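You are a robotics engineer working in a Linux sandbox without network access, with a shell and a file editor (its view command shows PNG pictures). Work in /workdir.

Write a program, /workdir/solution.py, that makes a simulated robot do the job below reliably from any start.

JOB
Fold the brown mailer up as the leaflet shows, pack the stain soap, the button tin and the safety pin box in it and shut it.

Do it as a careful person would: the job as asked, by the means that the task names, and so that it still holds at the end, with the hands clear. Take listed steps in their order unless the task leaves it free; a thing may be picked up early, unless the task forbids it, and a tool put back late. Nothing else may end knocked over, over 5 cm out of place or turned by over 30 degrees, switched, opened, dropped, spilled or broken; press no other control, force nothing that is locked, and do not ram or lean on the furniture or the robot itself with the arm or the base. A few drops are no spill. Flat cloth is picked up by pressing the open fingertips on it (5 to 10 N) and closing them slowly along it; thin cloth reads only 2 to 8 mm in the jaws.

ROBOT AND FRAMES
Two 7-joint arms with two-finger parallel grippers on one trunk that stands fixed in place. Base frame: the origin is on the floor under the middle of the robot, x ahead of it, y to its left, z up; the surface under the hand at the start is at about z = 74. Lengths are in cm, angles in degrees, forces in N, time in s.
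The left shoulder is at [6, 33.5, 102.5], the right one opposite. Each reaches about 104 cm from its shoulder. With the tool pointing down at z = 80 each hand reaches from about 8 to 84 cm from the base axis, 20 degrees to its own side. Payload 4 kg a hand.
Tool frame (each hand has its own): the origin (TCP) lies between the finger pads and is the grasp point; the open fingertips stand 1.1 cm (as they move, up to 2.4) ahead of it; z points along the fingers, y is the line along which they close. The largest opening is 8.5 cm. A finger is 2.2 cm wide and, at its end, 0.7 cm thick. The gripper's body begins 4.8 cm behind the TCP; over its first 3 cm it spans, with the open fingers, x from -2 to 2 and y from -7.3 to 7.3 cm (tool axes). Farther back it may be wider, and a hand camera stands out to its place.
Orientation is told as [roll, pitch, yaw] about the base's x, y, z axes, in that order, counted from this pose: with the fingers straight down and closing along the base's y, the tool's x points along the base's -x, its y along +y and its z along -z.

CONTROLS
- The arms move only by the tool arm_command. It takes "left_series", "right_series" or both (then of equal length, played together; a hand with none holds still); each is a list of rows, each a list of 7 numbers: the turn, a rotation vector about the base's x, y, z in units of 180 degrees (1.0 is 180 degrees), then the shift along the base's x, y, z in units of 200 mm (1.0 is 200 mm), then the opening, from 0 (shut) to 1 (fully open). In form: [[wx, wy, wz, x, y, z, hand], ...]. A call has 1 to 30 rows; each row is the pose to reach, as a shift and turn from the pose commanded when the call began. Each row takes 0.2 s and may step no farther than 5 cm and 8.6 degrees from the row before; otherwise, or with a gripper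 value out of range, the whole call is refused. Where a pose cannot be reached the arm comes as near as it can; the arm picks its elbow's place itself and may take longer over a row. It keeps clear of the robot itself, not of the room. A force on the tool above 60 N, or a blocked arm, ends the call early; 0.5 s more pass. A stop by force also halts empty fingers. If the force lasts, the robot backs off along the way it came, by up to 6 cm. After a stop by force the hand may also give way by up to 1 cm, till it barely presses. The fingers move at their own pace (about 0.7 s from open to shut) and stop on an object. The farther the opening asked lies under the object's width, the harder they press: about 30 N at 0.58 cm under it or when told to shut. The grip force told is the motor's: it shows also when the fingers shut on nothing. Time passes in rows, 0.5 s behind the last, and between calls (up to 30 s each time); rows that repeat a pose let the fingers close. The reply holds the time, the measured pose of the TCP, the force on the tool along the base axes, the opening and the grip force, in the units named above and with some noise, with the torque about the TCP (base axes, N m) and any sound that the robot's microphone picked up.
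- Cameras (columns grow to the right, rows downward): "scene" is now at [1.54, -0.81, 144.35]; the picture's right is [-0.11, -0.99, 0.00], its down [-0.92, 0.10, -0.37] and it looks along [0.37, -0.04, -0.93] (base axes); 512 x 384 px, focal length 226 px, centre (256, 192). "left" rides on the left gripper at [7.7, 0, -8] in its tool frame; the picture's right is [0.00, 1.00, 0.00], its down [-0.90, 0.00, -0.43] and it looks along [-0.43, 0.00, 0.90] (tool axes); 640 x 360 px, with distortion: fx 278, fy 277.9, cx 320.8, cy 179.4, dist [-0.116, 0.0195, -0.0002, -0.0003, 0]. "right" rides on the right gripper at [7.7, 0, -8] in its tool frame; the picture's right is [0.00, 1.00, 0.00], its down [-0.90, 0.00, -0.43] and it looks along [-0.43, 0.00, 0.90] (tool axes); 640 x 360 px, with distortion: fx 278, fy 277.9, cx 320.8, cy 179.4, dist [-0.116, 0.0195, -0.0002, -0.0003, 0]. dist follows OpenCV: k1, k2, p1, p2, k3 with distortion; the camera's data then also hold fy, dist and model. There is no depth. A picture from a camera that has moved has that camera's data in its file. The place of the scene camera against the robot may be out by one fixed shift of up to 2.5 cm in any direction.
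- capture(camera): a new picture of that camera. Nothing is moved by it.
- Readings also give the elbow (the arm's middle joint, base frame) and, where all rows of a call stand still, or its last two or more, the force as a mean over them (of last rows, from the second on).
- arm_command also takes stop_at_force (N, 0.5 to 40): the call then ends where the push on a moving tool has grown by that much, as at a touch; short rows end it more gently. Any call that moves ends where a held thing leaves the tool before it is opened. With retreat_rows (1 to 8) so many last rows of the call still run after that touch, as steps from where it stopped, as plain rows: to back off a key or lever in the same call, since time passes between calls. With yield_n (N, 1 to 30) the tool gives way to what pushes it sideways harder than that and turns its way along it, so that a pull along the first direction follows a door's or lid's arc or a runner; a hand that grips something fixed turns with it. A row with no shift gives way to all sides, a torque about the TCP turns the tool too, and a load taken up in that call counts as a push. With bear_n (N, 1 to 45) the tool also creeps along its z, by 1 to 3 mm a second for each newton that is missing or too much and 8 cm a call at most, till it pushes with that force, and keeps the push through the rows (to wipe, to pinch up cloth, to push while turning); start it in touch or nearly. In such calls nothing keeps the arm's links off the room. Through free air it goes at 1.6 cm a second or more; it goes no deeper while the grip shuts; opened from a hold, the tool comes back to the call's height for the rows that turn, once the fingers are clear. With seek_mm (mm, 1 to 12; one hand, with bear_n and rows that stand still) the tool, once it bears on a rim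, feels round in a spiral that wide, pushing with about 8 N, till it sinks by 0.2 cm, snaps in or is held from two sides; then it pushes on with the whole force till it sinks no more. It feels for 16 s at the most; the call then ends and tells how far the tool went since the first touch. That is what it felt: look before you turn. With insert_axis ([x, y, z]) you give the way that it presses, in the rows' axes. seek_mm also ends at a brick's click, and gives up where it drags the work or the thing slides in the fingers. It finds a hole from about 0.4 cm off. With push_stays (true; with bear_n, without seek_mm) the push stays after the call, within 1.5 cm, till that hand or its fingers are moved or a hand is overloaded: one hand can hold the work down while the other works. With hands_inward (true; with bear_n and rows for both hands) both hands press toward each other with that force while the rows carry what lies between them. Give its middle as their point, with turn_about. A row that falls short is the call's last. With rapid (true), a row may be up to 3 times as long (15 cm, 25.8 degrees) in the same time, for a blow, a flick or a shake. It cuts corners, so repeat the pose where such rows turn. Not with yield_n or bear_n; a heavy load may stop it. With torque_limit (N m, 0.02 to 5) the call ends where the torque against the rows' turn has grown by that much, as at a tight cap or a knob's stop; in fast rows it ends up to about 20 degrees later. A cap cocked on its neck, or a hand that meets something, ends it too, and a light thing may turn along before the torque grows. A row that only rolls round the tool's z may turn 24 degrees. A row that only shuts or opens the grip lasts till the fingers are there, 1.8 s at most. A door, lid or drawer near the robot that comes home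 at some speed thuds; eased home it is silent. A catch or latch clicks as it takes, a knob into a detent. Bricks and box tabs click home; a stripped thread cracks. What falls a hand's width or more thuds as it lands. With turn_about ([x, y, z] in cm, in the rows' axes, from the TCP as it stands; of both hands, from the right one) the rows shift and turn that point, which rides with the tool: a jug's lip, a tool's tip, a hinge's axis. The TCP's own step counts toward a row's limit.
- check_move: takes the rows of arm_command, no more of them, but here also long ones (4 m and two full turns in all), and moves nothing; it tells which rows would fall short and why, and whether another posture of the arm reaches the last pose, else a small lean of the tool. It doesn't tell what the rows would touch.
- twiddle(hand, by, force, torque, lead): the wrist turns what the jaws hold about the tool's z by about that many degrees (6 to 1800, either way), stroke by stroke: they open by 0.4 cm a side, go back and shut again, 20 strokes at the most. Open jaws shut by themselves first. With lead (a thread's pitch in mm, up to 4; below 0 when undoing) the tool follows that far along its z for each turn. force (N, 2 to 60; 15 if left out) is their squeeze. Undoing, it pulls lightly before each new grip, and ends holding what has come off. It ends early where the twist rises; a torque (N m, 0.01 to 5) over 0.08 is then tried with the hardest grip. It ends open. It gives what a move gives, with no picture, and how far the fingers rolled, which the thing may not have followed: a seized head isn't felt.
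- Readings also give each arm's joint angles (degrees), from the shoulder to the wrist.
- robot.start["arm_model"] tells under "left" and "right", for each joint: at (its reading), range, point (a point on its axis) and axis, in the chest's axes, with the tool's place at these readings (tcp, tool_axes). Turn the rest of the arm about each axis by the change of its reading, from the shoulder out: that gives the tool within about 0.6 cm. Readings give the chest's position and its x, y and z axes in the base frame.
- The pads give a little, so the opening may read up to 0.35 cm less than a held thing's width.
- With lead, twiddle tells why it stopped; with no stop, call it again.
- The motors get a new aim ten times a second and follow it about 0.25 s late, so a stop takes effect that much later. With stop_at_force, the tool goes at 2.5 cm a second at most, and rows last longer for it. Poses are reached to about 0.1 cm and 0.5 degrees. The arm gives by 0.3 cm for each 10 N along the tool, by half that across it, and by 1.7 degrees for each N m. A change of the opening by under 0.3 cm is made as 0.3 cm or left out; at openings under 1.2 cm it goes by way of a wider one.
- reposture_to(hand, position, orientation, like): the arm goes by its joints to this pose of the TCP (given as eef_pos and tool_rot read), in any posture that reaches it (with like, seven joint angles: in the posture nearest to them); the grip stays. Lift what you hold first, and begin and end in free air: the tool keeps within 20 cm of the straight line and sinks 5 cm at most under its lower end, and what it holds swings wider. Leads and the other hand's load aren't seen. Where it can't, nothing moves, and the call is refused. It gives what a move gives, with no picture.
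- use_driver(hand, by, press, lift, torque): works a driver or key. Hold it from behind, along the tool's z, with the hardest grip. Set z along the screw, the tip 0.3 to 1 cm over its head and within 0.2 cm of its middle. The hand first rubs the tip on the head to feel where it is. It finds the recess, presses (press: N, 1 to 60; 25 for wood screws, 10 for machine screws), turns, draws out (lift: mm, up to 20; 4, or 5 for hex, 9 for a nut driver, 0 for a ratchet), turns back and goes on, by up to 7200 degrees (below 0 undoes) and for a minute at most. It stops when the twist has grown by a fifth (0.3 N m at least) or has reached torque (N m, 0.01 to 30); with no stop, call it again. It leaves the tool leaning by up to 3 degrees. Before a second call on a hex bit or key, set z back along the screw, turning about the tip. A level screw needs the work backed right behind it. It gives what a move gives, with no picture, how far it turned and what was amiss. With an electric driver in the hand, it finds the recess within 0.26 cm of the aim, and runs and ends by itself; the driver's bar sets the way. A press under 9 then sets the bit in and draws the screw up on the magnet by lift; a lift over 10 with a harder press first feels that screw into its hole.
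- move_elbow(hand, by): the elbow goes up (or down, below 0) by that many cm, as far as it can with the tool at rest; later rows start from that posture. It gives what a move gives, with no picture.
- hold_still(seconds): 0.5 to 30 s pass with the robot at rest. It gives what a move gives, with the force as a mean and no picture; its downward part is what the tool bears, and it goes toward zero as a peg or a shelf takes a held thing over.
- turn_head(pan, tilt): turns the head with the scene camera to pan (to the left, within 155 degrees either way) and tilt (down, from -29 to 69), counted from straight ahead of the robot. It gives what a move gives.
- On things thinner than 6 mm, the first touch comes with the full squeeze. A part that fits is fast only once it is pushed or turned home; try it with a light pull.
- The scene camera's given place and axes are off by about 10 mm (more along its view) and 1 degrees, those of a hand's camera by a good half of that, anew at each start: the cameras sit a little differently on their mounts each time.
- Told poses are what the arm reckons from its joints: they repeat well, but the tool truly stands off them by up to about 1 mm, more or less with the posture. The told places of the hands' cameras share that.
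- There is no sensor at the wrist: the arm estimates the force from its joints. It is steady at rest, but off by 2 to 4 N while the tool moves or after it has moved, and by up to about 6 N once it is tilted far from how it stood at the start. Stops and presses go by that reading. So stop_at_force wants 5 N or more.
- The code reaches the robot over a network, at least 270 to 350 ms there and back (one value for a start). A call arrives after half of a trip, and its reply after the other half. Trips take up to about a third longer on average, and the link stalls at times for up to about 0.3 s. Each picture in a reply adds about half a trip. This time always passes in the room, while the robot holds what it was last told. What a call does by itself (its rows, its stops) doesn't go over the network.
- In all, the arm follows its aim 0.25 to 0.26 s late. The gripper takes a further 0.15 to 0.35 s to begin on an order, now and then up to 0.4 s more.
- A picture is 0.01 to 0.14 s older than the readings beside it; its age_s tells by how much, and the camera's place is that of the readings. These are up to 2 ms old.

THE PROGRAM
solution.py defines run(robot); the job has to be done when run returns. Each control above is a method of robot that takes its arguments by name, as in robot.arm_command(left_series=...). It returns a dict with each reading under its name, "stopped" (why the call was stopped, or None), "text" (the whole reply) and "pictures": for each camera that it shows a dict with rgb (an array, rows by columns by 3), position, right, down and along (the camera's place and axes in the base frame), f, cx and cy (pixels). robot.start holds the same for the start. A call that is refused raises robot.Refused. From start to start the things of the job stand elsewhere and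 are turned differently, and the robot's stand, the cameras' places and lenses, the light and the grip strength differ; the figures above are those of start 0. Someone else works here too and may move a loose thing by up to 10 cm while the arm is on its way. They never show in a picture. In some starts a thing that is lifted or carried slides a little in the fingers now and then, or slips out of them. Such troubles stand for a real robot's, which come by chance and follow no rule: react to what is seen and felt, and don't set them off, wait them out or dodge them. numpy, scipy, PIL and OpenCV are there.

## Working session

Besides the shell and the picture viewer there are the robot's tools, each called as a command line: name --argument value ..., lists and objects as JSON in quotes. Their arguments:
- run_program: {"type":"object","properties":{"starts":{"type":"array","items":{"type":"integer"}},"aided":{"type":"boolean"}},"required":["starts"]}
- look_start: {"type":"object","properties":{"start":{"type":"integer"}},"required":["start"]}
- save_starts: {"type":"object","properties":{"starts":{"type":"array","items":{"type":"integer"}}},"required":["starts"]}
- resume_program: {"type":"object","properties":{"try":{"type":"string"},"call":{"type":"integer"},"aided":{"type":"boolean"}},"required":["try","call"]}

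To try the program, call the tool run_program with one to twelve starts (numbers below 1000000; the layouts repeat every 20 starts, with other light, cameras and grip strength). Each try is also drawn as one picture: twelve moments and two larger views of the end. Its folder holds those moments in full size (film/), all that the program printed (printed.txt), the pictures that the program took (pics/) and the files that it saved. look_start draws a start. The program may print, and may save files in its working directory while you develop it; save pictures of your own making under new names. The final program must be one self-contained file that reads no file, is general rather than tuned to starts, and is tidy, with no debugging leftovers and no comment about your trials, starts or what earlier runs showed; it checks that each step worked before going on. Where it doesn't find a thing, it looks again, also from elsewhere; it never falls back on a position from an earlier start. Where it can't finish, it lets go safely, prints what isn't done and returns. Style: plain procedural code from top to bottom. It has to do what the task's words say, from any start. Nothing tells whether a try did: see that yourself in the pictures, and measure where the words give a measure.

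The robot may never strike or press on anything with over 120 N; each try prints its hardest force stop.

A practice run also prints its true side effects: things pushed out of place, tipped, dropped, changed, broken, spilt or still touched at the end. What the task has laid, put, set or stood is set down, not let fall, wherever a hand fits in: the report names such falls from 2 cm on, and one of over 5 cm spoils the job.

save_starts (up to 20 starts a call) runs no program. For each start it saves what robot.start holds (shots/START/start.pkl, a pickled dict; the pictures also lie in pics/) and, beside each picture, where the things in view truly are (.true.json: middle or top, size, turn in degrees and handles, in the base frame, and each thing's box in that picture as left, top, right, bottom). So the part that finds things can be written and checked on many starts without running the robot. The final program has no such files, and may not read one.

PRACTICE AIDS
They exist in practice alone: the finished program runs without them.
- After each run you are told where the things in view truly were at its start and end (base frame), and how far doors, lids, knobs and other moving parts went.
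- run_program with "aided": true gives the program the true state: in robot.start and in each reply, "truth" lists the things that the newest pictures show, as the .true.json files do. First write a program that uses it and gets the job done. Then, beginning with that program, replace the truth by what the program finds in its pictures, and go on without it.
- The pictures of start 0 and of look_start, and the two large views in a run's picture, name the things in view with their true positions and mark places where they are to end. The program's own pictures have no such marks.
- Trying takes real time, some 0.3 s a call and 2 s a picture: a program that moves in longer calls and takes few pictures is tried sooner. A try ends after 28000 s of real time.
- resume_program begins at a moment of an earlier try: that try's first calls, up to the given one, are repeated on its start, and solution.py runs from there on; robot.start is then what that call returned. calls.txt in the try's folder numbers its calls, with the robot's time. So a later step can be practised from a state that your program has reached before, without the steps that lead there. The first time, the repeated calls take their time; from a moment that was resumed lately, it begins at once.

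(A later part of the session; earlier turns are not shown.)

```bash
cd /workdir && cat src/c_fold.py src/e_run.py
```

```text
# ---------------------------------------------------------------- folding

def slide(x, beside):
    """Drags the mailer by both flat side flaps until it lies square at x."""
    goal = vec(x, best_place(x, beside), 0)

    def fingers(z):
        return {side: upon(0, 13.5 * side, z, lean(8, 14 * side, 90 * side)) for side in NAME}

    for _ in range(4):
        start = vec(model['x'], model['y'], model['yaw'])
        if np.all(abs(goal - start) < (.8, .8, 2.5)):
            return True
        way = best_way(start, goal)
        ready((90, 5), (-90, 20))
        move({side: [fingers(16)[side], fingers(1.3)[side]] for side in NAME})
        move({side: [fingers(-.45)[side]] for side in NAME}, speed=.5)
        paths = {side: [] for side in NAME}
        for place in way:
            model.update(zip(('x', 'y', 'yaw'), place))
            for side in NAME:
                paths[side].append(fingers(-.45)[side])
        move(paths, speed=.6)
        move({side: [fingers(1.3)[side]] for side in NAME}, speed=.6)
        move({side: [fingers(16)[side]] for side in NAME})
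        rest(LEFT, RIGHT)
        look()
    return False


def feel_edge(side, rotation, crease, outward, radius):
    """Feels for the table and for a flat flap's free edge with the side of the shut fingers.

    Returns a function for poses on the edge's arc about the crease: at an angle, pressed in by bite,
    and with the fingertips drop below the edge.
    """
    def beside(distance, z):
        return at(*(crease + outward * (distance + PAD_WIDE)), z, rotation)

    go(side, [beside(radius + .9, 14), beside(radius + .9, 1)])
    go(side, [beside(radius + .9, -.25)] * 3, speed=.4)
    floor = fingertip(side)[2] - .04
    if floor > .2:
        raise Stuck('the fingers came down on something')
    go(side, [beside(radius + .9, floor)])
    for depth in (.35, .65, .95, 1.25):
        go(side, [beside(radius - depth, floor)] * 3, speed=.4)
        edge = (fingertip(side)[:2] - crease) @ outward - PAD_WIDE
        if edge - (radius - depth) > .25:
            return lambda angle, bite, drop=0: beside(edge - radius + (radius - bite) * cos(angle),
                                                      floor + max(0, (radius - bite) * sin(angle) - drop))
    raise Stuck('the edge of the card is not felt')


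def first_lift(side, arc, keys):
    """Raises a flat flap by friction on its edge, first a little and then far enough to leave a gap under it."""
    go(side, [arc(0, .3)] * 2 + [arc(angle, .3) for angle in (*range(1, 12), 11)]
       + [arc(9, .15), arc(6, 0), arc(3, -.5), arc(2, -1), arc(0, -1)])
    go(side, [arc(0, -.3)] + [arc(*keys[0])] * 3 + [arc(*key) for key in through(keys, 9)])
    go(side, [arc(20, .3), arc(10, 0), arc(6, -.8), arc(0, -.8)], speed=1)


def fold_front():
    v = -3.5
    ready((180, 15), (0, 15))
    press(LEFT, .5, -2, lean(24, 0, 180), .8, 1.15)
    go(RIGHT, [at(-11, -17, 18, lean(0, 0, 0))])
    if model['front'] < 6:
        arc = feel_edge(RIGHT, lean(0, 0, 0), vec(-5.65, v), vec(-1, 0), 6.25)
        go(RIGHT, [arc(0, 1.3)] * 3 + [arc(angle, 1.3) for angle in range(0, 41, 2)])
        go(RIGHT, [arc(25, .2), arc(15, -.5), arc(5, -.8)])
    else:
        go(RIGHT, [at(-13.8, v, 12, lean(0, 0, 0))])

    def pushing(angle):
        rotation = lean(np.interp(angle, [45, 110], [0, -20]), 0, 0)
        if angle > 80:
            return against(*outside('front', {'front': angle}, -10.45, v), rotation)
        point = outside('front', {'front': angle}, -11.9 + np.interp(angle, [30, 60], [.5, 0]), v)[0]
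        return at(*point, rotation, 0, vec(-PAD_WIDE, 0, -np.clip(point[2] - .2, 0, 1.4)))

    go(RIGHT, [at(-13.8, v, .2, lean(0, 0, 0))] + [pushing(angle) for angle in range(5, 60, 3)]
       + [pushing(angle) for angle in (*range(60, 146, 5), 145)], speed=1)
    go(RIGHT, [pushing(angle) for angle in range(140, 59, -10)] + [at(-11, v, 12, lean(-8, 0, 0)),
                                                                   at(-9, -17, 18, lean(0, 0, 0))])
    rest(RIGHT)
    lift_off(LEFT)
    model['front'] = 73
    look('front')
    return model['front'] > 55


def start_lid():
    """Lifts the tuck's edge off the table and pushes the lid over by it, which starts the back wall's crease."""
    upright, v = lean(0, 0, 0), 0
    ready((60, 0), (-60, 30))
    go(LEFT, [at(24, 4, 20, lean(0, 0, 30))])
    if model['back'] + model['lid'] < 5:
        press(RIGHT, 6.5, -4, lean(5, -15, -60), .6, .9)
        arc = feel_edge(LEFT, upright, vec(11.95, -4), vec(1, 0), 16.65)
        first_lift(LEFT, arc, [(0, .3), (10, .33), (19, .36), (29, .4)])
        go(RIGHT, [raised(now[RIGHT], 10)])
    go(RIGHT, [at(0, -6, 13, lean(-10, -5, -20), .6)])
    press(RIGHT, 1.5, 0, lean(-28, 0, 0), .6, 1.1, 10)

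    def pushing(back):
        folds = {'back': back, 'lid': np.interp(back, [0, 12, 36, 64], [9, 19, 28, 60]), 'tuck': 2 + .05 * back}
        tilt = np.interp(back, [0, 15, 36, 64], [0, 3, 15, 5])
        below = np.interp(sum(folds.values()) + tilt, [80, 100], [2.2, 0])
        point = outside('tuck', folds, 26.4 + below, v, -.05)[0]
        return at(*point, lean(tilt, 0, 0), 0, vec(np.interp(back, [10, 24], [.8, 1.15]), 0, -below))

    go(LEFT, [at(31, v, max(fingertip(LEFT)[2], .1), upright), at(31, v, .1, upright)])
    go(LEFT, [at(29.5, v, .1, upright)], speed=.5)
    go(LEFT, [pushing(back) for back in range(0, 65, 2)] + [pushing(back) for back in range(60, 35, -4)]
       + [at(21, v, 17, upright), at(24, v, 21, upright), at(18, 10, 24, lean(0, 0, 60))])
    rest(LEFT)
    go(RIGHT, [raised(now[RIGHT], 10), at(-2, -16, 16, lean(0, -20, 0))])
    rest(RIGHT)
    model.update(back=32, lid=18, tuck=1)
    look('back', 'lid')
    return model['back'] > 15 and model['back'] + model['lid'] > 40


def fold_back():
    over = at(12, 16, 26, lean(0, 0, 180))

    def pushing(back):
        rotation = lean(np.interp(back, [60, 140], [37, 25]), 0, 180)
        return against(*outside('back', {'back': back}, 10.75, 0), rotation)

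    ready((180, 0), (0, 15))
    go(RIGHT, [at(-3, -17, 15, lean(-28, 0, 0), .6)])
    press(RIGHT, -1.5, 0, lean(-28, 0, 0), .6, 1.0, 12)
    way_in = [at(u, 0, z, lean(tilt, 0, 180)) for u, z, tilt in
              ((28.5, 25, 0), (28.5, 1, 0), (25, 1, 12), (22, 1, 20), (18, 1.2, 28), (14, 1.6, 35))]
    go(LEFT, [over] + way_in[:2])
    go(LEFT, way_in[2:], speed=1)
    go(LEFT, [pushing(back) for back in (*range(40, 147, 5), 147)])
    wait(20)
    go(LEFT, [pushing(back) for back in range(140, 55, -10)] + way_in[::-1] + [over])
    rest(LEFT)
    go(RIGHT, [raised(now[RIGHT], 12), at(-3, -17, 15, lean(-28, 0, 0))])
    rest(RIGHT)
    model.update(back=67, lid=-10)
    look('back', 'lid')
    return model['back'] > 57


def hold_floor(side):
    if side == LEFT:
        press(LEFT, -.5, 5.5, lean(-3, 10, 270), .25, 1.2, 16)
    else:
        press(RIGHT, -.5, -2.5, lean(0, -10, 0), .3, 1.2, 18)


def fold_ears(side):
    ready(*(((125, -5), (0, 15)) if side == LEFT else ((270, 10), (-125, 15))))
    hold_floor(-side)
    names = ('front ear', side), ('back ear', side)
    for end, name in zip((-1, 1), names):
        if model[name] > 40:
            continue
        rotation = lean(-5 * end, 45 * side, 125 * side)

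        def pushing(angle, gap=0):
            return against(*outside(name, {'front': 68, 'back': 68, name: angle}, 7.8 * end, 12.7 * side, gap), rotation)

        go(side, [at(10.5 * end, 20 * side, 10, rotation), at(10.5 * end, 18 * side, 3, rotation), pushing(0, 3)]
           + [pushing(angle) for angle in range(0, 146, 5)])
        wait(8)
        go(side, [pushing(angle) for angle in range(135, 69, -20)]
           + [at(3 * end, 17 * side, 4, rotation), at(3 * end, 20 * side, 10, rotation)])
        model[name] = 85
    rest(side)
    lift_off(-side)
    look(*names)
    return min(model[name] for name in names) > 40


def flap_point(side, outer, top, inner, u, distance):
    """The underside of a side flap, distance from the inner wall's crease."""
    folds = {('outer', side): outer, ('top', side): top, ('inner', side): inner}
    return outside(('inner', side), folds, u, (16.3 + distance) * side)


def raise_side(side):
    """Lifts a side flap by its edge, which creases its top, and then pushes its outer wall up from below."""
    upright, slanted = lean(0, 0, 90 * side), lean(0, 48 * side, 90 * side)
    names = ('outer', side), ('top', side), ('inner', side)

    def spot(outer, roll, distance):
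        return flap_point(side, outer, roll - min(15, roll / 2), min(15, roll / 2), 0, distance)

    def on_edge(outer, roll):
        point = spot(outer, roll, 6.15)[0]
        point -= .3 * unit(point - vec(0, 9.3 * side, 0))
        return at(0, point[1] + PAD_WIDE * side, max(.15, point[2] - .8), upright)

    def on_face(outer, roll, distance=2):
        return against(*spot(outer, roll, distance), slanted)

    ready(*(((90, -4), (0, 15)) if side == LEFT else ((270, 10), (-90, 10))))
    hold_floor(-side)
    if sum(model[name] for name in names) < 25:
        arc = feel_edge(side, upright, vec(0, 9.3 * side), vec(0, side), 13.15)
        first_lift(side, arc, [(0, .28), (10, .3), (19, .42), (28, .72)])
        go(side, [on_edge(0, 8)] * 2 + [on_edge(*key) for key in through([(0, 8), (10, 20), (15, 32), (12, 55), (6, 92)], 5)]
           + [on_edge(2, 70), on_edge(0, 50), at(0, 23.5 * side, 4, upright)])
    else:
        go(side, [at(0, 24 * side, 14, upright), at(0, 24 * side, 4, upright)])
    go(side, [upon(0, v * side, z, lean(0, tilt * side, 90 * side)) for v, z, tilt in
              ((22.8, .6, 15), (21.2, .15, 32), (19.3, .15, 45), (18, .15, 48))], speed=1.5)
    go(side, [on_face(*key) for key in through([(3, 42, 2.2), (25, 50, 2), (55, 55, 2), (88, 60, 2)], 6)]
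       + [on_face(70, 55), on_face(55, 48), on_face(35, 40), at(0, 22 * side, 10, slanted), at(0, 22 * side, 19, upright)])
    rest(side)
    lift_off(-side)
    model.update(zip(names, (42, 40, 5)))
    look(*names[:2])
    return model[names[0]] > 25 and model[names[1]] + model[names[2]] > 15


def on_ears(side, angle, height):
    """The fingertips on the slanted corners of both ears, for front and back walls that stand at this angle."""
    u = 5.65 + 5.2 * cos(angle) - 3.9 * sin(angle)
    z = .15 + 5.2 * sin(angle) + 3.9 * cos(angle) + height
    v = np.interp(angle, [66, 80], [9.3, 9.0]) * side
    return at(0, v, z, lean(0, 0, 270 * side), 2 * (u - PAD_THICK) / STROKE)


def squeeze_ears(side, angles):
    """Pulls the front and back walls upright by pressing their ears down."""
    for angle in angles:
        go(side, [on_ears(side, angle, -.3)] * 4, speed=.4)


WALL_U = {LEFT: -.5, RIGHT: 0}


def wall_tool(side, roll=0):
    """The tool's turn for pinching a side wall, its camera clear of the lid."""
    upright = compose(0, -15, 180) if side == LEFT else compose(0, 0, 0)
    return box_axes() @ turn([1, 0, 0], -side * roll) @ upright


def on_wall(side, z, width, roll=0):
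    """The fingers on either side of a side wall, the outer one where the upright wall belongs."""
    return at(WALL_U[side], (9.45 - max(width, .9) / 2) * side, z, wall_tool(side, roll), width / STROKE)


def inner_finger(side, point, roll, width, offset=0):
    """The pose that puts the pad of the finger nearer the middle of the box offset short of this point."""
    position, rotation, opening = at(*point, wall_tool(side, roll), width / STROKE)
    across = rotation[:, 1] * np.sign(rotation[:, 1] @ box_axes()[:, 1] * side)
    return [position + across * (width / 2 + offset), rotation, opening]


def push_side(side, keys):
    """Pushes a raised side flap on with one fingertip."""
    go(side, [inner_finger(side, flap_point(side, outer, fold / 2, fold / 2, WALL_U[side], 4)[0], roll, 7, offset)
              for outer, fold, roll, offset in keys], speed=1)


def roll_inner(side):
    """Rolls the inner wall over the ears and pinches it to the outer wall. Returns the double wall's thickness."""
    def clasping(outer, fold, height):
        inside = flap_point(side, outer, fold / 2, fold / 2, WALL_U[side], 4.5)[0]
        span = outside(('outer', side), {('outer', side): outer}, WALL_U[side], (9.3 + height) * side)[0] - inside
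        return inner_finger(side, inside, np.degrees(np.arctan2(-span[2], span[1] * side)), np.linalg.norm(span))

    push_side(side, [(58, 90, 32, .3), (65, 100, 30, 0)])
    for key in ((75, 108, 3.4), (86, 115, 3), (90, 128, 2.5), (90, 140, 2.2), (90, 160, 2)):
        go(side, [clasping(*key)] * 3, speed=1)
        if reading(side, 'wrist_force')[2] > 16:
            raise Stuck('the inner wall jams')
    for z, width in ((1.1, 3.2), (1.1, 2.4), (1.25, 1.6), (1.4, .85), (1.4, 0)):
        go(side, [on_wall(side, z, width)] * 4)
    for _ in range(3):
        if reading(side, 'gripper_width') < 1.05:
            break
        go(side, [on_wall(side, 1.4, 0, roll) for roll in (6, -6, 6, 0, 0)])
    thickness = float(reading(side, 'gripper_width'))
    go(side, [on_wall(side, 1.4, 3)] * 5)
    return thickness


def seat_wall(side):
    """Presses on a double wall's top, which clicks its tabs into the floor's slots."""
    def above(z):
        return at(-1.5, 8.9 * side, z, lean(0, 0, 270 if side == LEFT else -90))

    go(side, [on_wall(side, 9, 3), above(9)] + [above(8)] * 3)
    go(side, [above(5.75)] * 3, speed=.4)
    go(side, [above(9), at(-3, 14 * side, 20, now[side][1])])


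def roll_side(side):
    if side == RIGHT:
        ready((270, 10), (0, 40))
        go(LEFT, [on_ears(LEFT, 66, 10), on_ears(LEFT, 66, 1), on_ears(LEFT, 66, 1)])
        squeeze_ears(LEFT, (66, 72, 78))
    else:
        ready((180, -25), (0, 15))
        go(RIGHT, [at(-2, -20, 18, lean(0, 0, 0), .35), on_wall(RIGHT, 10, 3), on_wall(RIGHT, 2, 3)] + [on_wall(RIGHT, 2, 0)] * 5)
        go(LEFT, [at(-2, 22, 22, lean(-10, 15, 180), .8)])
    go(side, [inner_finger(side, vec(WALL_U[side], v * side, z), 45, 7, .65) for v, z in ((21, 17), (19, 9))])
    push_side(side, [(45, 55, 45, .65), (52, 75, 38, .65)])
    if side == RIGHT:
        squeeze_ears(LEFT, (84, 90, 95, 89.5))
    thickness = roll_inner(side)
    go(-side, [[now[-side][0] + vec(0, 0, 1), None, .35]] * 4)
    lift_off(-side, 12)
    seat_wall(side)
    rest(side)
    model.update({'front': 88, 'back': 88, ('outer', side): 89, ('top', side): 88, ('inner', side): 92,
                  ('front ear', side): 90, ('back ear', side): 90})
    look(('outer', side))
    return thickness < 1.2 and model['outer', side] > 80


def hold_front(side):
    """Pinches the front wall."""
    rotation = lean(0, 8 * side, 270 * side)
    go(side, [at(-5.75, 4 * side, 13, rotation, .3), at(-5.75, 4 * side, 3.2, rotation, .3)])
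    if not .03 < grip(side, 0) < .6:
        raise Stuck('the front wall is not in the fingers')


def release_front(side):
    grip(side, 2.5)
    go(side, [drawn_back(now[side], 12)])
    rest(side)


def bring_tray(x):
    """Slides the folded tray, by its front wall, to where both hands reach it well."""
    goal = vec(x, best_place(x, (-14, 30)), 0)
    if np.any(abs(goal - vec(model['x'], model['y'], model['yaw'])) > (2.5, 2.5, 5)):
        ready((270, 10), (-240, 10))
        hold_front(LEFT)
        model.update(zip(('x', 'y', 'yaw'), goal))
        go(LEFT, [at(-5.75, 4, 3.2, lean(0, 8, 270))], speed=1)
        release_front(LEFT)
        look()
    return True


def bend_tuck():
    """Pinches the tuck from the side and rolls it over."""
    def pinching(angle, opening, out=0):
        rotation, shift = panel_frames({**model, 'tuck': angle})['tuck']
        return at(*(rotation @ vec(26.5, -5.6 - out, CARD / 2) + shift), aim([0, -1, 0], -rotation[:, 0]), opening)

    start = max(model['tuck'], 0)
    ready((270, 10), (0, 10))
    hold_front(LEFT)
    go(RIGHT, [pinching(start, .4, 16)])
    go(RIGHT, [pinching(start, .4, 10), pinching(start, .4)])
    grip(RIGHT, 0)
    go(RIGHT, [pinching(angle, 0) for angle in (*np.linspace(start, 142, 28), 142, *np.linspace(142, 72, 10))])
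    go(RIGHT, [pinching(72, .25)] * 4 + [pinching(72, .25, 12), at(0, -22, 22, lean(0, 0, 0), .4)])
    rest(RIGHT)
    release_front(LEFT)
    model['tuck'] = 72
    look('tuck')
    return model['tuck'] > 50


def bend_wing(side):
    name, rotation = ('wing', side), lean(-5, 48 * side, 125 * side)

    def pushing(angle, gap=0):
        folds = {**model, 'lid': model['lid'] + np.interp(angle, [0, 25, 90, 147], [0, 12, 1, -8]), name: angle}
        return against(*outside(name, folds, 15.25, 11.6 * side, gap), rotation)

    ready(*(((125, -5), (-270, 15)) if side == LEFT else ((270, 10), (-125, -5))))
    hold_front(-side)
    u = outside('lid', model, 15.25, 0)[0][0] + 3.5
    go(side, [at(u, 23 * side, 19, rotation), at(u, 21 * side, 17, rotation), at(u, 17 * side, 11, rotation), pushing(0, 2)]
       + [pushing(angle) for angle in (*range(0, 148, 7), 147)])
    wait(8)
    go(side, [pushing(angle) for angle in range(140, 59, -20)] + [at(2, 17 * side, 11, rotation), at(2, 21 * side, 17, rotation)])
    rest(side)
    release_front(-side)
    model[name] = 82
    look(name)
    return model[name] > 66


# ---------------------------------------------------------------- the job

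def let_go():
    """Opens the fingers a little and draws both hands back and up, out of the work."""
    for side in NAME:
        now[side] = [*measured(side), min(1, float(reading(side, 'gripper_width')) / STROKE + .2)]
        try:
            go(side, [now[side]] * 4)
            height = fingertip(side)[2]
            if height < 18:
                go(side, [drawn_back(now[side], 6)], speed=2)
                go(side, [raised(now[side], max(0, 20 - fingertip(side)[2]))])
        except Stuck:
            pass


def attempt(task, step, *arguments):
    """Runs a step until its own check passes."""
    now['task'] = task
    for _ in range(3):
        try:
            if step(*arguments):
                return
        except Stuck as trouble:
            print(f'{task}: {trouble}')
            let_go()
            rest(LEFT, RIGHT)
            look()
    raise Stuck('it failed three times')


def begin(robot):
    now.clear()
    now.update(robot=robot, reply=robot.start, task='finding the mailer')
    model.clear()
    model.update(dict.fromkeys(PANELS, 0), x=40, y=15, yaw=0)
    for side in NAME:
        now[side] = [*measured(side), 1]


def steps():
    edge = now['edge']
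    work = min(43, edge + 20)
    return [('squaring the blank', slide, edge + 15, (0,)),
            ('folding the front wall', fold_front),
            ('pulling the blank forward', slide, max(edge + 9.5, 30.5), (0,)),
            ('lifting the lid', start_lid),
            ('folding the back wall', fold_back),
            ('pushing the blank back', slide, work, (-25.5, 36)),
            ('folding the left ears', fold_ears, LEFT),
            ('folding the right ears', fold_ears, RIGHT),
            ('raising the right wall', raise_side, RIGHT),
            ('raising the left wall', raise_side, LEFT),
            ('rolling the right wall', roll_side, RIGHT),
            ('rolling the left wall', roll_side, LEFT),
            ('moving the tray', bring_tray, work),
            ('bending the tuck', bend_tuck),
            ('bending the right wing', bend_wing, RIGHT),
            ('bending the left wing', bend_wing, LEFT)]


def run(robot):
    begin(robot)
    try:
        survey()
        for step in steps():
            attempt(*step)
    except (Stuck, robot.Refused) as trouble:
        let_go()
        print(f"Not done, from {now['task']} on: {trouble}")
```

```bash
cd /workdir && cat dev/dbg.py mk.sh res.sh dev/once.py dev/x.py dev/ed.py
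```

```text
# ================================================================ DEBUG
import pickle, base64, time as _time, traceback
np.set_printoptions(precision=2, suppress=True, linewidth=200)
DBG = {'n': 0, 'truth': {}, 'resume': None, 'quiet': False}
SH = {'front wall': 'front', 'back wall': 'back', 'lid': 'lid', 'tuck flap': 'tuck'}
for _s, _a in NAME.items():
    for _b, _c in (('front ear', 'front ear'), ('back ear', 'back ear'), ('outer wall', 'outer'), ('wall top', 'top'), ('inner wall', 'inner'), ('lid wing', 'wing')):
        SH[_a + ' ' + _b] = (_c, _s)
def _short(k): return k[0].upper() if isinstance(k, str) else ('l' if k[1] > 0 else 'r') + ''.join(w[0] for w in k[0].split())
class Proxy:
    def __init__(s, r): s.r = r; s.Refused = r.Refused; s.start = dict(r.start)
    def __getattr__(s, name):
        def call(**k):
            DBG['n'] += 1
            rep = getattr(s.r, name)(**k)
            for t in rep.get('truth') or []:
                DBG['truth'][t['name'].replace('brown mailer ', '')] = t
            txt = rep.get('text', '')
            if name == 'arm_command' and (rep.get('stopped') or 'heard' in txt or 'out of reach' in txt) and 'left the tool' not in str(rep.get('stopped')):
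                h = [l for l in txt.split('\n') if 'heard' in l or 'out of reach' in l]
                print(f"   [{DBG['n']}] {str(rep.get('stopped'))[:110]} {' '.join(h)[:160]}")
            if name == 'arm_command' and DBG.get('v'):
                now['reply'] = rep
                hs = [h for h in NAME if NAME[h] + '_series' in k or np.linalg.norm(reading(h, 'wrist_force')) > 6]
                x = ''
                if DBG['v'] > 1 and min(fingertip(h)[2] for h in hs) < 14:
                    DBG['n'] += 1; T = {t['name'].replace('brown mailer ', ''): t for t in s.r.capture(camera='scene')['truth']}
                    x = ' '.join(f"{_short(SH[k])}={T[k]['now']:.0f}" for k in SH if k in T and abs(T[k]['now'] - DBG.get(('v', k), 0)) > .6)
                    DBG.update({('v', k): T[k]['now'] for k in SH if k in T})
                    m = T.get('brown mailer')
                    if m: x += f" box{(box_axes().T @ (vec(*m['centre']) - box_origin()))[:2].round(1)}{m['yaw'] + 90 - model['yaw']:.0f}"
                print(f"    {DBG['n']} " + ' '.join(f"{NAME[h][0]}{fingertip(h).round(2)}F{(box_axes().T @ reading(h, 'wrist_force')).round().astype(int)}" + (f"q{reading(h, 'joint angles').round().astype(int)}" if DBG.get('q') else '') for h in hs), x)
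            return rep
        return call
def report(tag=''):
    T = DBG['truth']; m = T.get('brown mailer')
    s = ' '.join(f"{_short(SH[k])}={T[k]['now']:.0f}" + (f"({model[SH[k]]:.0f})" if abs(T[k]['now'] - model[SH[k]]) > 4 else '')
                 for k in SH if k in T and (abs(T[k]['now'] - DBG.get(('was', k), 0)) > 2.5 or abs(T[k]['now'] - model[SH[k]]) > 8))
    for k in SH:
        if k in T and abs(T[k]['now'] - DBG.get(('was', k), 0)) > 2.5: DBG['was', k] = T[k]['now']
    s += ' |' + ''.join(f" {_short(k)}{model[k]:.0f}" for k in SH.values() if abs(model[k] - DBG.get(('m', k), 0)) > 1.5)
    DBG.update({('m', k): model[k] for k in SH.values() if abs(model[k] - DBG.get(('m', k), 0)) > 1.5})
    if 0: s = ' '.join(f"{_short(k)}={model[k]:.0f}" for k in SH.values() if abs(model[k]) > 2)
    e = f" err {model['x'] - m['centre'][0]:.2f} {model['y'] - m['centre'][1]:.2f} {(model['yaw'] - m['yaw'] - 90 + 180) % 360 - 180:.1f}" if m else ''
    print(f"  {tag}[{DBG['n']}] {model['x']:.1f} {model['y']:.1f} {model['yaw']:.1f}{e} sh{DBG.get('share', 0):.2f} {s}")
def peek(tag, *cams):
    DBG['truth'] = {}
    for c in cams or ('scene',): now['robot'].capture(camera=c)
    report(tag + ' ')
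    print('     ' + ' '.join(f"{NAME[h][0]}{fingertip(h)} F{(box_axes().T @ reading(h, 'wrist_force')).round()} w{reading(h, 'gripper_width')}" for h in NAME))
_look, _fit, _attempt, _survey, _begin = look, fit, attempt, survey, begin
def fit(*a):
    r = _fit(*a); DBG['share'] = r[1]; return r
def look(*a):
    DBG['truth'] = {}
    try: _look(*a)
    finally: report()
def survey():
    if DBG['resume']: return
    _survey(); report('survey '); print('  edge', now['edge'])
def begin(robot):
    _begin(Proxy(robot))
    if DBG['resume']:
        m, n, DBG['n'], DBG['first'], now['robot'].start['arm_model'] = pickle.loads(base64.b64decode(DBG['resume']))
        model.update(m); now.update(n)
class Halt(BaseException): pass
def attempt(task, *a):
    if DBG.get('first'):
        if task != DBG['first']: return
        DBG['first'] = None
    if task == DBG.get('last'): raise Halt()
    print(f"{task} @{DBG['n']} t={now['reply']['time_s']:.0f}")
    pickle.dump((model, {k: v for k, v in now.items() if k not in ('robot', 'reply')}, DBG['n'], task, now['robot'].start['arm_model']), open(f"state_{DBG['n']}.pkl", 'wb'))
    return _attempt(task, *a)
_run = run
def run(robot):
    try: _run(robot)
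    except Halt: pickle.dump((model, {k: v for k, v in now.items() if k not in ('robot', 'reply')}, DBG['n'], DBG.get('last'), now['robot'].start['arm_model']), open(f"state_{DBG['n']}.pkl", 'wb'))
    except Exception: print(traceback.format_exc()[-1500:])
    print(f"end @{DBG['n']} t={now['reply']['time_s']:.0f}")
#!/bin/sh
# ./mk.sh [extra files] -> sol.py (final program) and solution.py (with extras appended)
cat src/[a-e]_*.py > sol.py; cat sol.py "$@" > solution.py; python3 -m py_compile solution.py
#!/bin/sh
# ./res.sh <run number> <call> [extra files] : build solution.py that resumes from a saved state
f=$(find runs/$1_start* -name "state_$2.pkl" | head -1); r=$1; shift; shift
python3 -c "import base64,sys; print('DBG[\"resume\"] =', base64.b64encode(open('$f','rb').read()))" > dev/_state.py
./mk.sh dev/dbg.py dev/_state.py "$@"; echo $f
def attempt(t, f, *a):
    if DBG.get('first'):
        if t != DBG['first']: return
        DBG['first'] = None
    if t == DBG.get('last'): raise Halt()
    print(f"{t} @{DBG['n']} t={now['reply']['time_s']:.0f}"); now['task'] = t
    pickle.dump((model, {k: v for k, v in now.items() if k not in ('robot', 'reply')}, DBG['n'], t, now['robot'].start['arm_model']), open(f"state_{DBG['n']}.pkl", 'wb'))
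    try: ok = f(*a)
    except Stuck as e: print('STUCK', e); raise Halt()
    if not ok: print('FAILED'); raise Halt()
DBG.update(v=2)
import re
A,B,C,D,E=['/workdir/src/'+n for n in('a_base.py','b_see.py','c_fold.py','d_pack.py','e_run.py')]
def sub(f,a,b,n=1):
    s=open(f).read(); assert s.count(a)==n,(f,a,s.count(a)); open(f,'w').write(s.replace(a,b))
def fn(f,name,new):
    """replace top-level function"""
    s=open(f).read(); m=re.search(r'^def '+name+r'\(.*?(?=^\S|\Z)(?<=\n)',s[:],re.S|re.M)
    i=s.index('def '+name+'(') if s.startswith('def '+name+'(') else s.index('\ndef '+name+'(')+1
    m=re.compile(r'\n(?=\S)').search(s,i); j=m.end() if m else len(s)
    open(f,'w').write(s[:i]+(new.strip('\n')+'\n'+('\n\n' if m else '') if new.strip() else '')+s[j:])
```

```bash
cd /workdir && grep -n "^def " dev/st.py | tail -40; sed -n '/^def top_hold/,$p' dev/st.py | head -150; cat dev/ov.py; ls runs/072_start2 runs/072_start2/pics | tail -40
```

```text
1:def front_wall():
13:def lid_lift():
22:def back_wall():
45:def lid_push():
52:def wall_push():
60:def ears(s):
67:def side_angles(s, O, rho):
70:def side_lift(s, top=1.0):
81:def cap(s, yaw, U=0, tu=0):
99:def ear_press(s, yaw, top=92):
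108:def roll(s, yaw, U=0, tu=0):
125:def side_tools(s, yaw, U=0):
138:def ear_pt(s, yaw, a, dz=0):
141:def side_raise(s, yaw):
157:def side_up(s):
185:def ear_hold(s, yaw):
194:def roll2(s, yaw, tu, U):
219:def front_hold(s):
222:def front_free(s):
225:def tuck_pose(T, L, o, out=0):
228:def tuck_fold():
235:def wing(s, wait=0):
243:def seat(s, g, st):
247:def tuck_crease(v=-3):
258:def top_hold(s):
261:def corner(L, T, tilt, h=3.3, gap=0, wide=0, v=-2, d=None):
268:def close_lid():
284:def corner2(L, T, h=3.3, d=4.5, v=0, tilt=None, wide=None, dz=0):
288:def close_lid():
def top_hold(s):
    h = 'left' if s > 0 else 'right'; R = lean(0, 14 * s, 270 * s)
    go(h, [at(-3, s * 10.2, 11, R, 0)] + [at(-3, s * 9.85, 7.6, R, 0)] * 3); go(h, [at(-3, s * 9.85, 5.9, R, 0)] * 3, speed=.4)
def corner(L, T, tilt, h=3.3, gap=0, wide=0, v=-2, d=None):
    """fingertips on the lid's back and on the tuck's face; tilt toward +u"""
    a = dict(B=90, L=L, T=T); R = lean(tilt, 0, -270); y = A(cd(tilt), 0, -sd(tilt)); z = A(sd(tilt), 0, cd(tilt))
    Q = spot('T', a, 22.9 + h, v)[0]; C = spot('L', a, 22.9, v)[0]; D = spot('L', a, 21.9, v)[0] - C
    if d is None: d = (Q - C) @ z / (D @ z)
    P = C + D * d; back = max(P @ y, C @ y) + gap; front = back - wide if wide else Q @ y
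    return at(*(P + y * ((front + back) / 2 - P @ y)), R, (back - front) / 8.5), d
def close_lid():
    c = lambda *a, **k: corner(*a, **k)[0]
    def first(T, dz=0):
        R = lean(15, 0, -270); y = A(cd(15), 0, -sd(15)); a = dict(B=90, L=0, T=T)
        Q = spot('T', a, 26.2, -2)[0]; w = (spot('L', a, 20.5, -2)[0] - Q) @ y + np.interp(T, [95, 122], [1.5, 0])
        return at(*(Q + y * w / 2 + A(0, 0, dz)), R, w / 8.5)
    go('right', [at(-4, -12, 25, lean(0, 0, -270), .6), first(70, 4), first(70, 1)]); ang('over', 'scene', 'right')
    st('grip', 'right', go('right', [first(T) for T in np.linspace(70, 122, 12)] + [c(0, 122, 15)] * 3)); d = corner(0, 122, 15)[1]; print('d', d)
    for a, b in ((0, 16), (16, 24), (24, 32), (32, 48), (48, 60), (60, 67)):
        st(b, 'right', go('right', [c(L, 122, 15 - L) for L in np.arange(a, b + .1, 2)]))
        if abs(force('right')[2]) > 12: raise Halt()
    w = S['right'][2] * 8.5
    st('upright', 'right', go('right', [c(67 + 5 * k, 122, -52 * (1 - k), wide=w + (4.6 - w) * k, d=d) for k in np.linspace(0, 1, 9)]))
    for a, b in ((72, 80), (80, 86), (86, 91)):
        st(b, 'right', go('right', [c(L, 122, 0, wide=4.6, d=d) for L in np.arange(a, b + .1, 1)] + [c(b, 122, 0, wide=4.6, d=d)]))
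    rise('right', 10); ang('free', 'scene', 'right')
def corner2(L, T, h=3.3, d=4.5, v=0, tilt=None, wide=None, dz=0):
    a = dict(B=90.5, L=L, T=T); Q = spot('T', a, 22.9 + h, v)[0]; P = spot('L', a, 22.9 - d, v)[0]; k = P - Q
    tilt = np.degrees(np.arctan2(-k[2], k[0])) if tilt is None else tilt; w = wide or np.linalg.norm(k)
    return at(*(P - A(cd(tilt), 0, -sd(tilt)) * w / 2 + A(0, 0, dz)), lean(tilt, 0, -270), w / 8.5), tilt, w
def close_lid():
    R = lean(0, 0, -270)
    def back(L, gap=0):
        P = spot('L', dict(B=90.5, L=L), 20.4, 0, gap)[0]; return at(P[0] + .65, 0, P[2], R, 0)
    R = lean(15, 0, -270)
    def back(L, gap=0): return at(*(spot('L', dict(B=90.5, L=L), 21.4, 0, gap)[0] + A(.65, 0, 0)), lean(0, 0, -270))
    go('right', [at(-4, -12, 22, lean(0, 0, -270), 0), at(10, 0, 21.5, lean(0, 0, -270), 0), back(-6, 2.5)]); ang('behind', 'scene', 'right')
    for a, b in ((-6, 15), (15, 40), (40, 72)):
        st(b, 'right', go('right', [back(L) for L in np.arange(a, b + .1, 2.)]))
    go('right', [back(L) for L in range(70, 30, -8)] + [back(34, 3)]); ang('rel', 'scene', 'right')
    c = lambda *a, **k: corner2(*a, **k)[0]
    go('right', [c(46, 70, dz=6), c(46, 70, dz=3), c(46, 70, dz=3)])
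    st('on', 'right', go('right', [c(46, 70), c(48, 74)], speed=1))
    K = [(48, 74), (55, 120), (62, 122), (68, 118)]
    for a, b in zip(K, K[1:]):
        st(b, 'right', go('right', [c(*k) for k in np.linspace(a, b, 8)] + [c(*b)]))
        if abs(force('right')[2]) > 12: raise Halt()
    _, t, w = corner2(68, 118)
    st('upright', 'right', go('right', [c(68 + 5 * k, 118, tilt=t * (1 - k), wide=w + (6 - w) * k) for k in np.linspace(0, 1, 9)]))
    for a, b in ((73, 80), (80, 86), (86, 92)):
        st(b, 'right', go('right', [c(L, 118, tilt=0, wide=6) for L in np.arange(a, b + .1, 1)] + [c(b, 118, tilt=0, wide=6)] * 2))
    rise('right', 10); ang('free', 'scene', 'right')
"""python3 dev/ov.py run state_call pic1 pic2.. : overlay a saved model on pictures"""
import sys,glob,json,pickle,numpy as np,cv2
G={}; exec(open('/workdir/sol.py').read(),G); now,model=G['now'],G['model']
def rundir(r): return glob.glob(f'/workdir/runs/{r}*')[0]
def load_state(r,c):
    m,n,*_=pickle.load(open(f'{rundir(r)}/state_{c}.pkl','rb')); model.update(m); now.update(n)
def picture(f):
    j=json.load(open(f[:-4]+'.json')); j['rgb']=cv2.imread(f)[...,::-1].copy(); return j
def view(f): return G['prepare'](picture(f),1 if 'left' in f.split('/')[-1] else -1)
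def draw(v,state,lines=True):
    im=np.clip(v['rgb'][...,::-1],0,255).astype(np.uint8).copy()
    if lines:
        for p in G['project'](v,state,G['outline_points'](state)[0]): cv2.circle(im,tuple(np.round(p*8).astype(int)),6,(255,0,0),-1,cv2.LINE_AA,3)
    return im
def crop(v,im,state,size=(480,360),pad=30):
    p=G['project'](v,state,G['outline_points'](state)[0]); lo=np.maximum(p.min(0)-pad,0).astype(int); hi=np.minimum(p.max(0)+pad,(800,450)).astype(int)
    a=im[lo[1]:hi[1],lo[0]:hi[0]][::-1,::-1]; s=min(size[0]/a.shape[1],size[1]/a.shape[0]); a=cv2.resize(a,None,fx=s,fy=s,interpolation=cv2.INTER_CUBIC)
    o=np.zeros((size[1],size[0],3),np.uint8); o[:a.shape[0],:a.shape[1]]=a[:size[1],:size[0]]; return o
if __name__=='__main__':
    load_state(sys.argv[1],sys.argv[2]); ims=[]
    for a in sys.argv[3:]:
        for f in sorted(glob.glob(f'{rundir(sys.argv[1])}/pics/{a}*.png')):
            v=view(f); ims.append(crop(v,draw(v,model),model,(640,420)))
    cv2.imwrite('/workdir/v/m.png',np.hstack(ims))
495_right.json
495_right.png
499_scene.json
499_scene.png
501_scene.json
501_scene.png
512_scene.json
512_scene.png
515_left.json
515_left.png
516_right.json
516_right.png
519_scene.json
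519_scene.png
521_scene.json
521_scene.png
523_scene.json
523_scene.png
525_scene.json
525_scene.png
530_scene.json
530_scene.png
533_left.json
533_left.png
534_right.json
534_right.png
539_scene.json
539_scene.png
541_scene.json
541_scene.png
543_scene.json
543_scene.png
545_scene.json
545_scene.png
550_scene.json
550_scene.png
553_left.json
553_left.png
554_right.json
554_right.png
```

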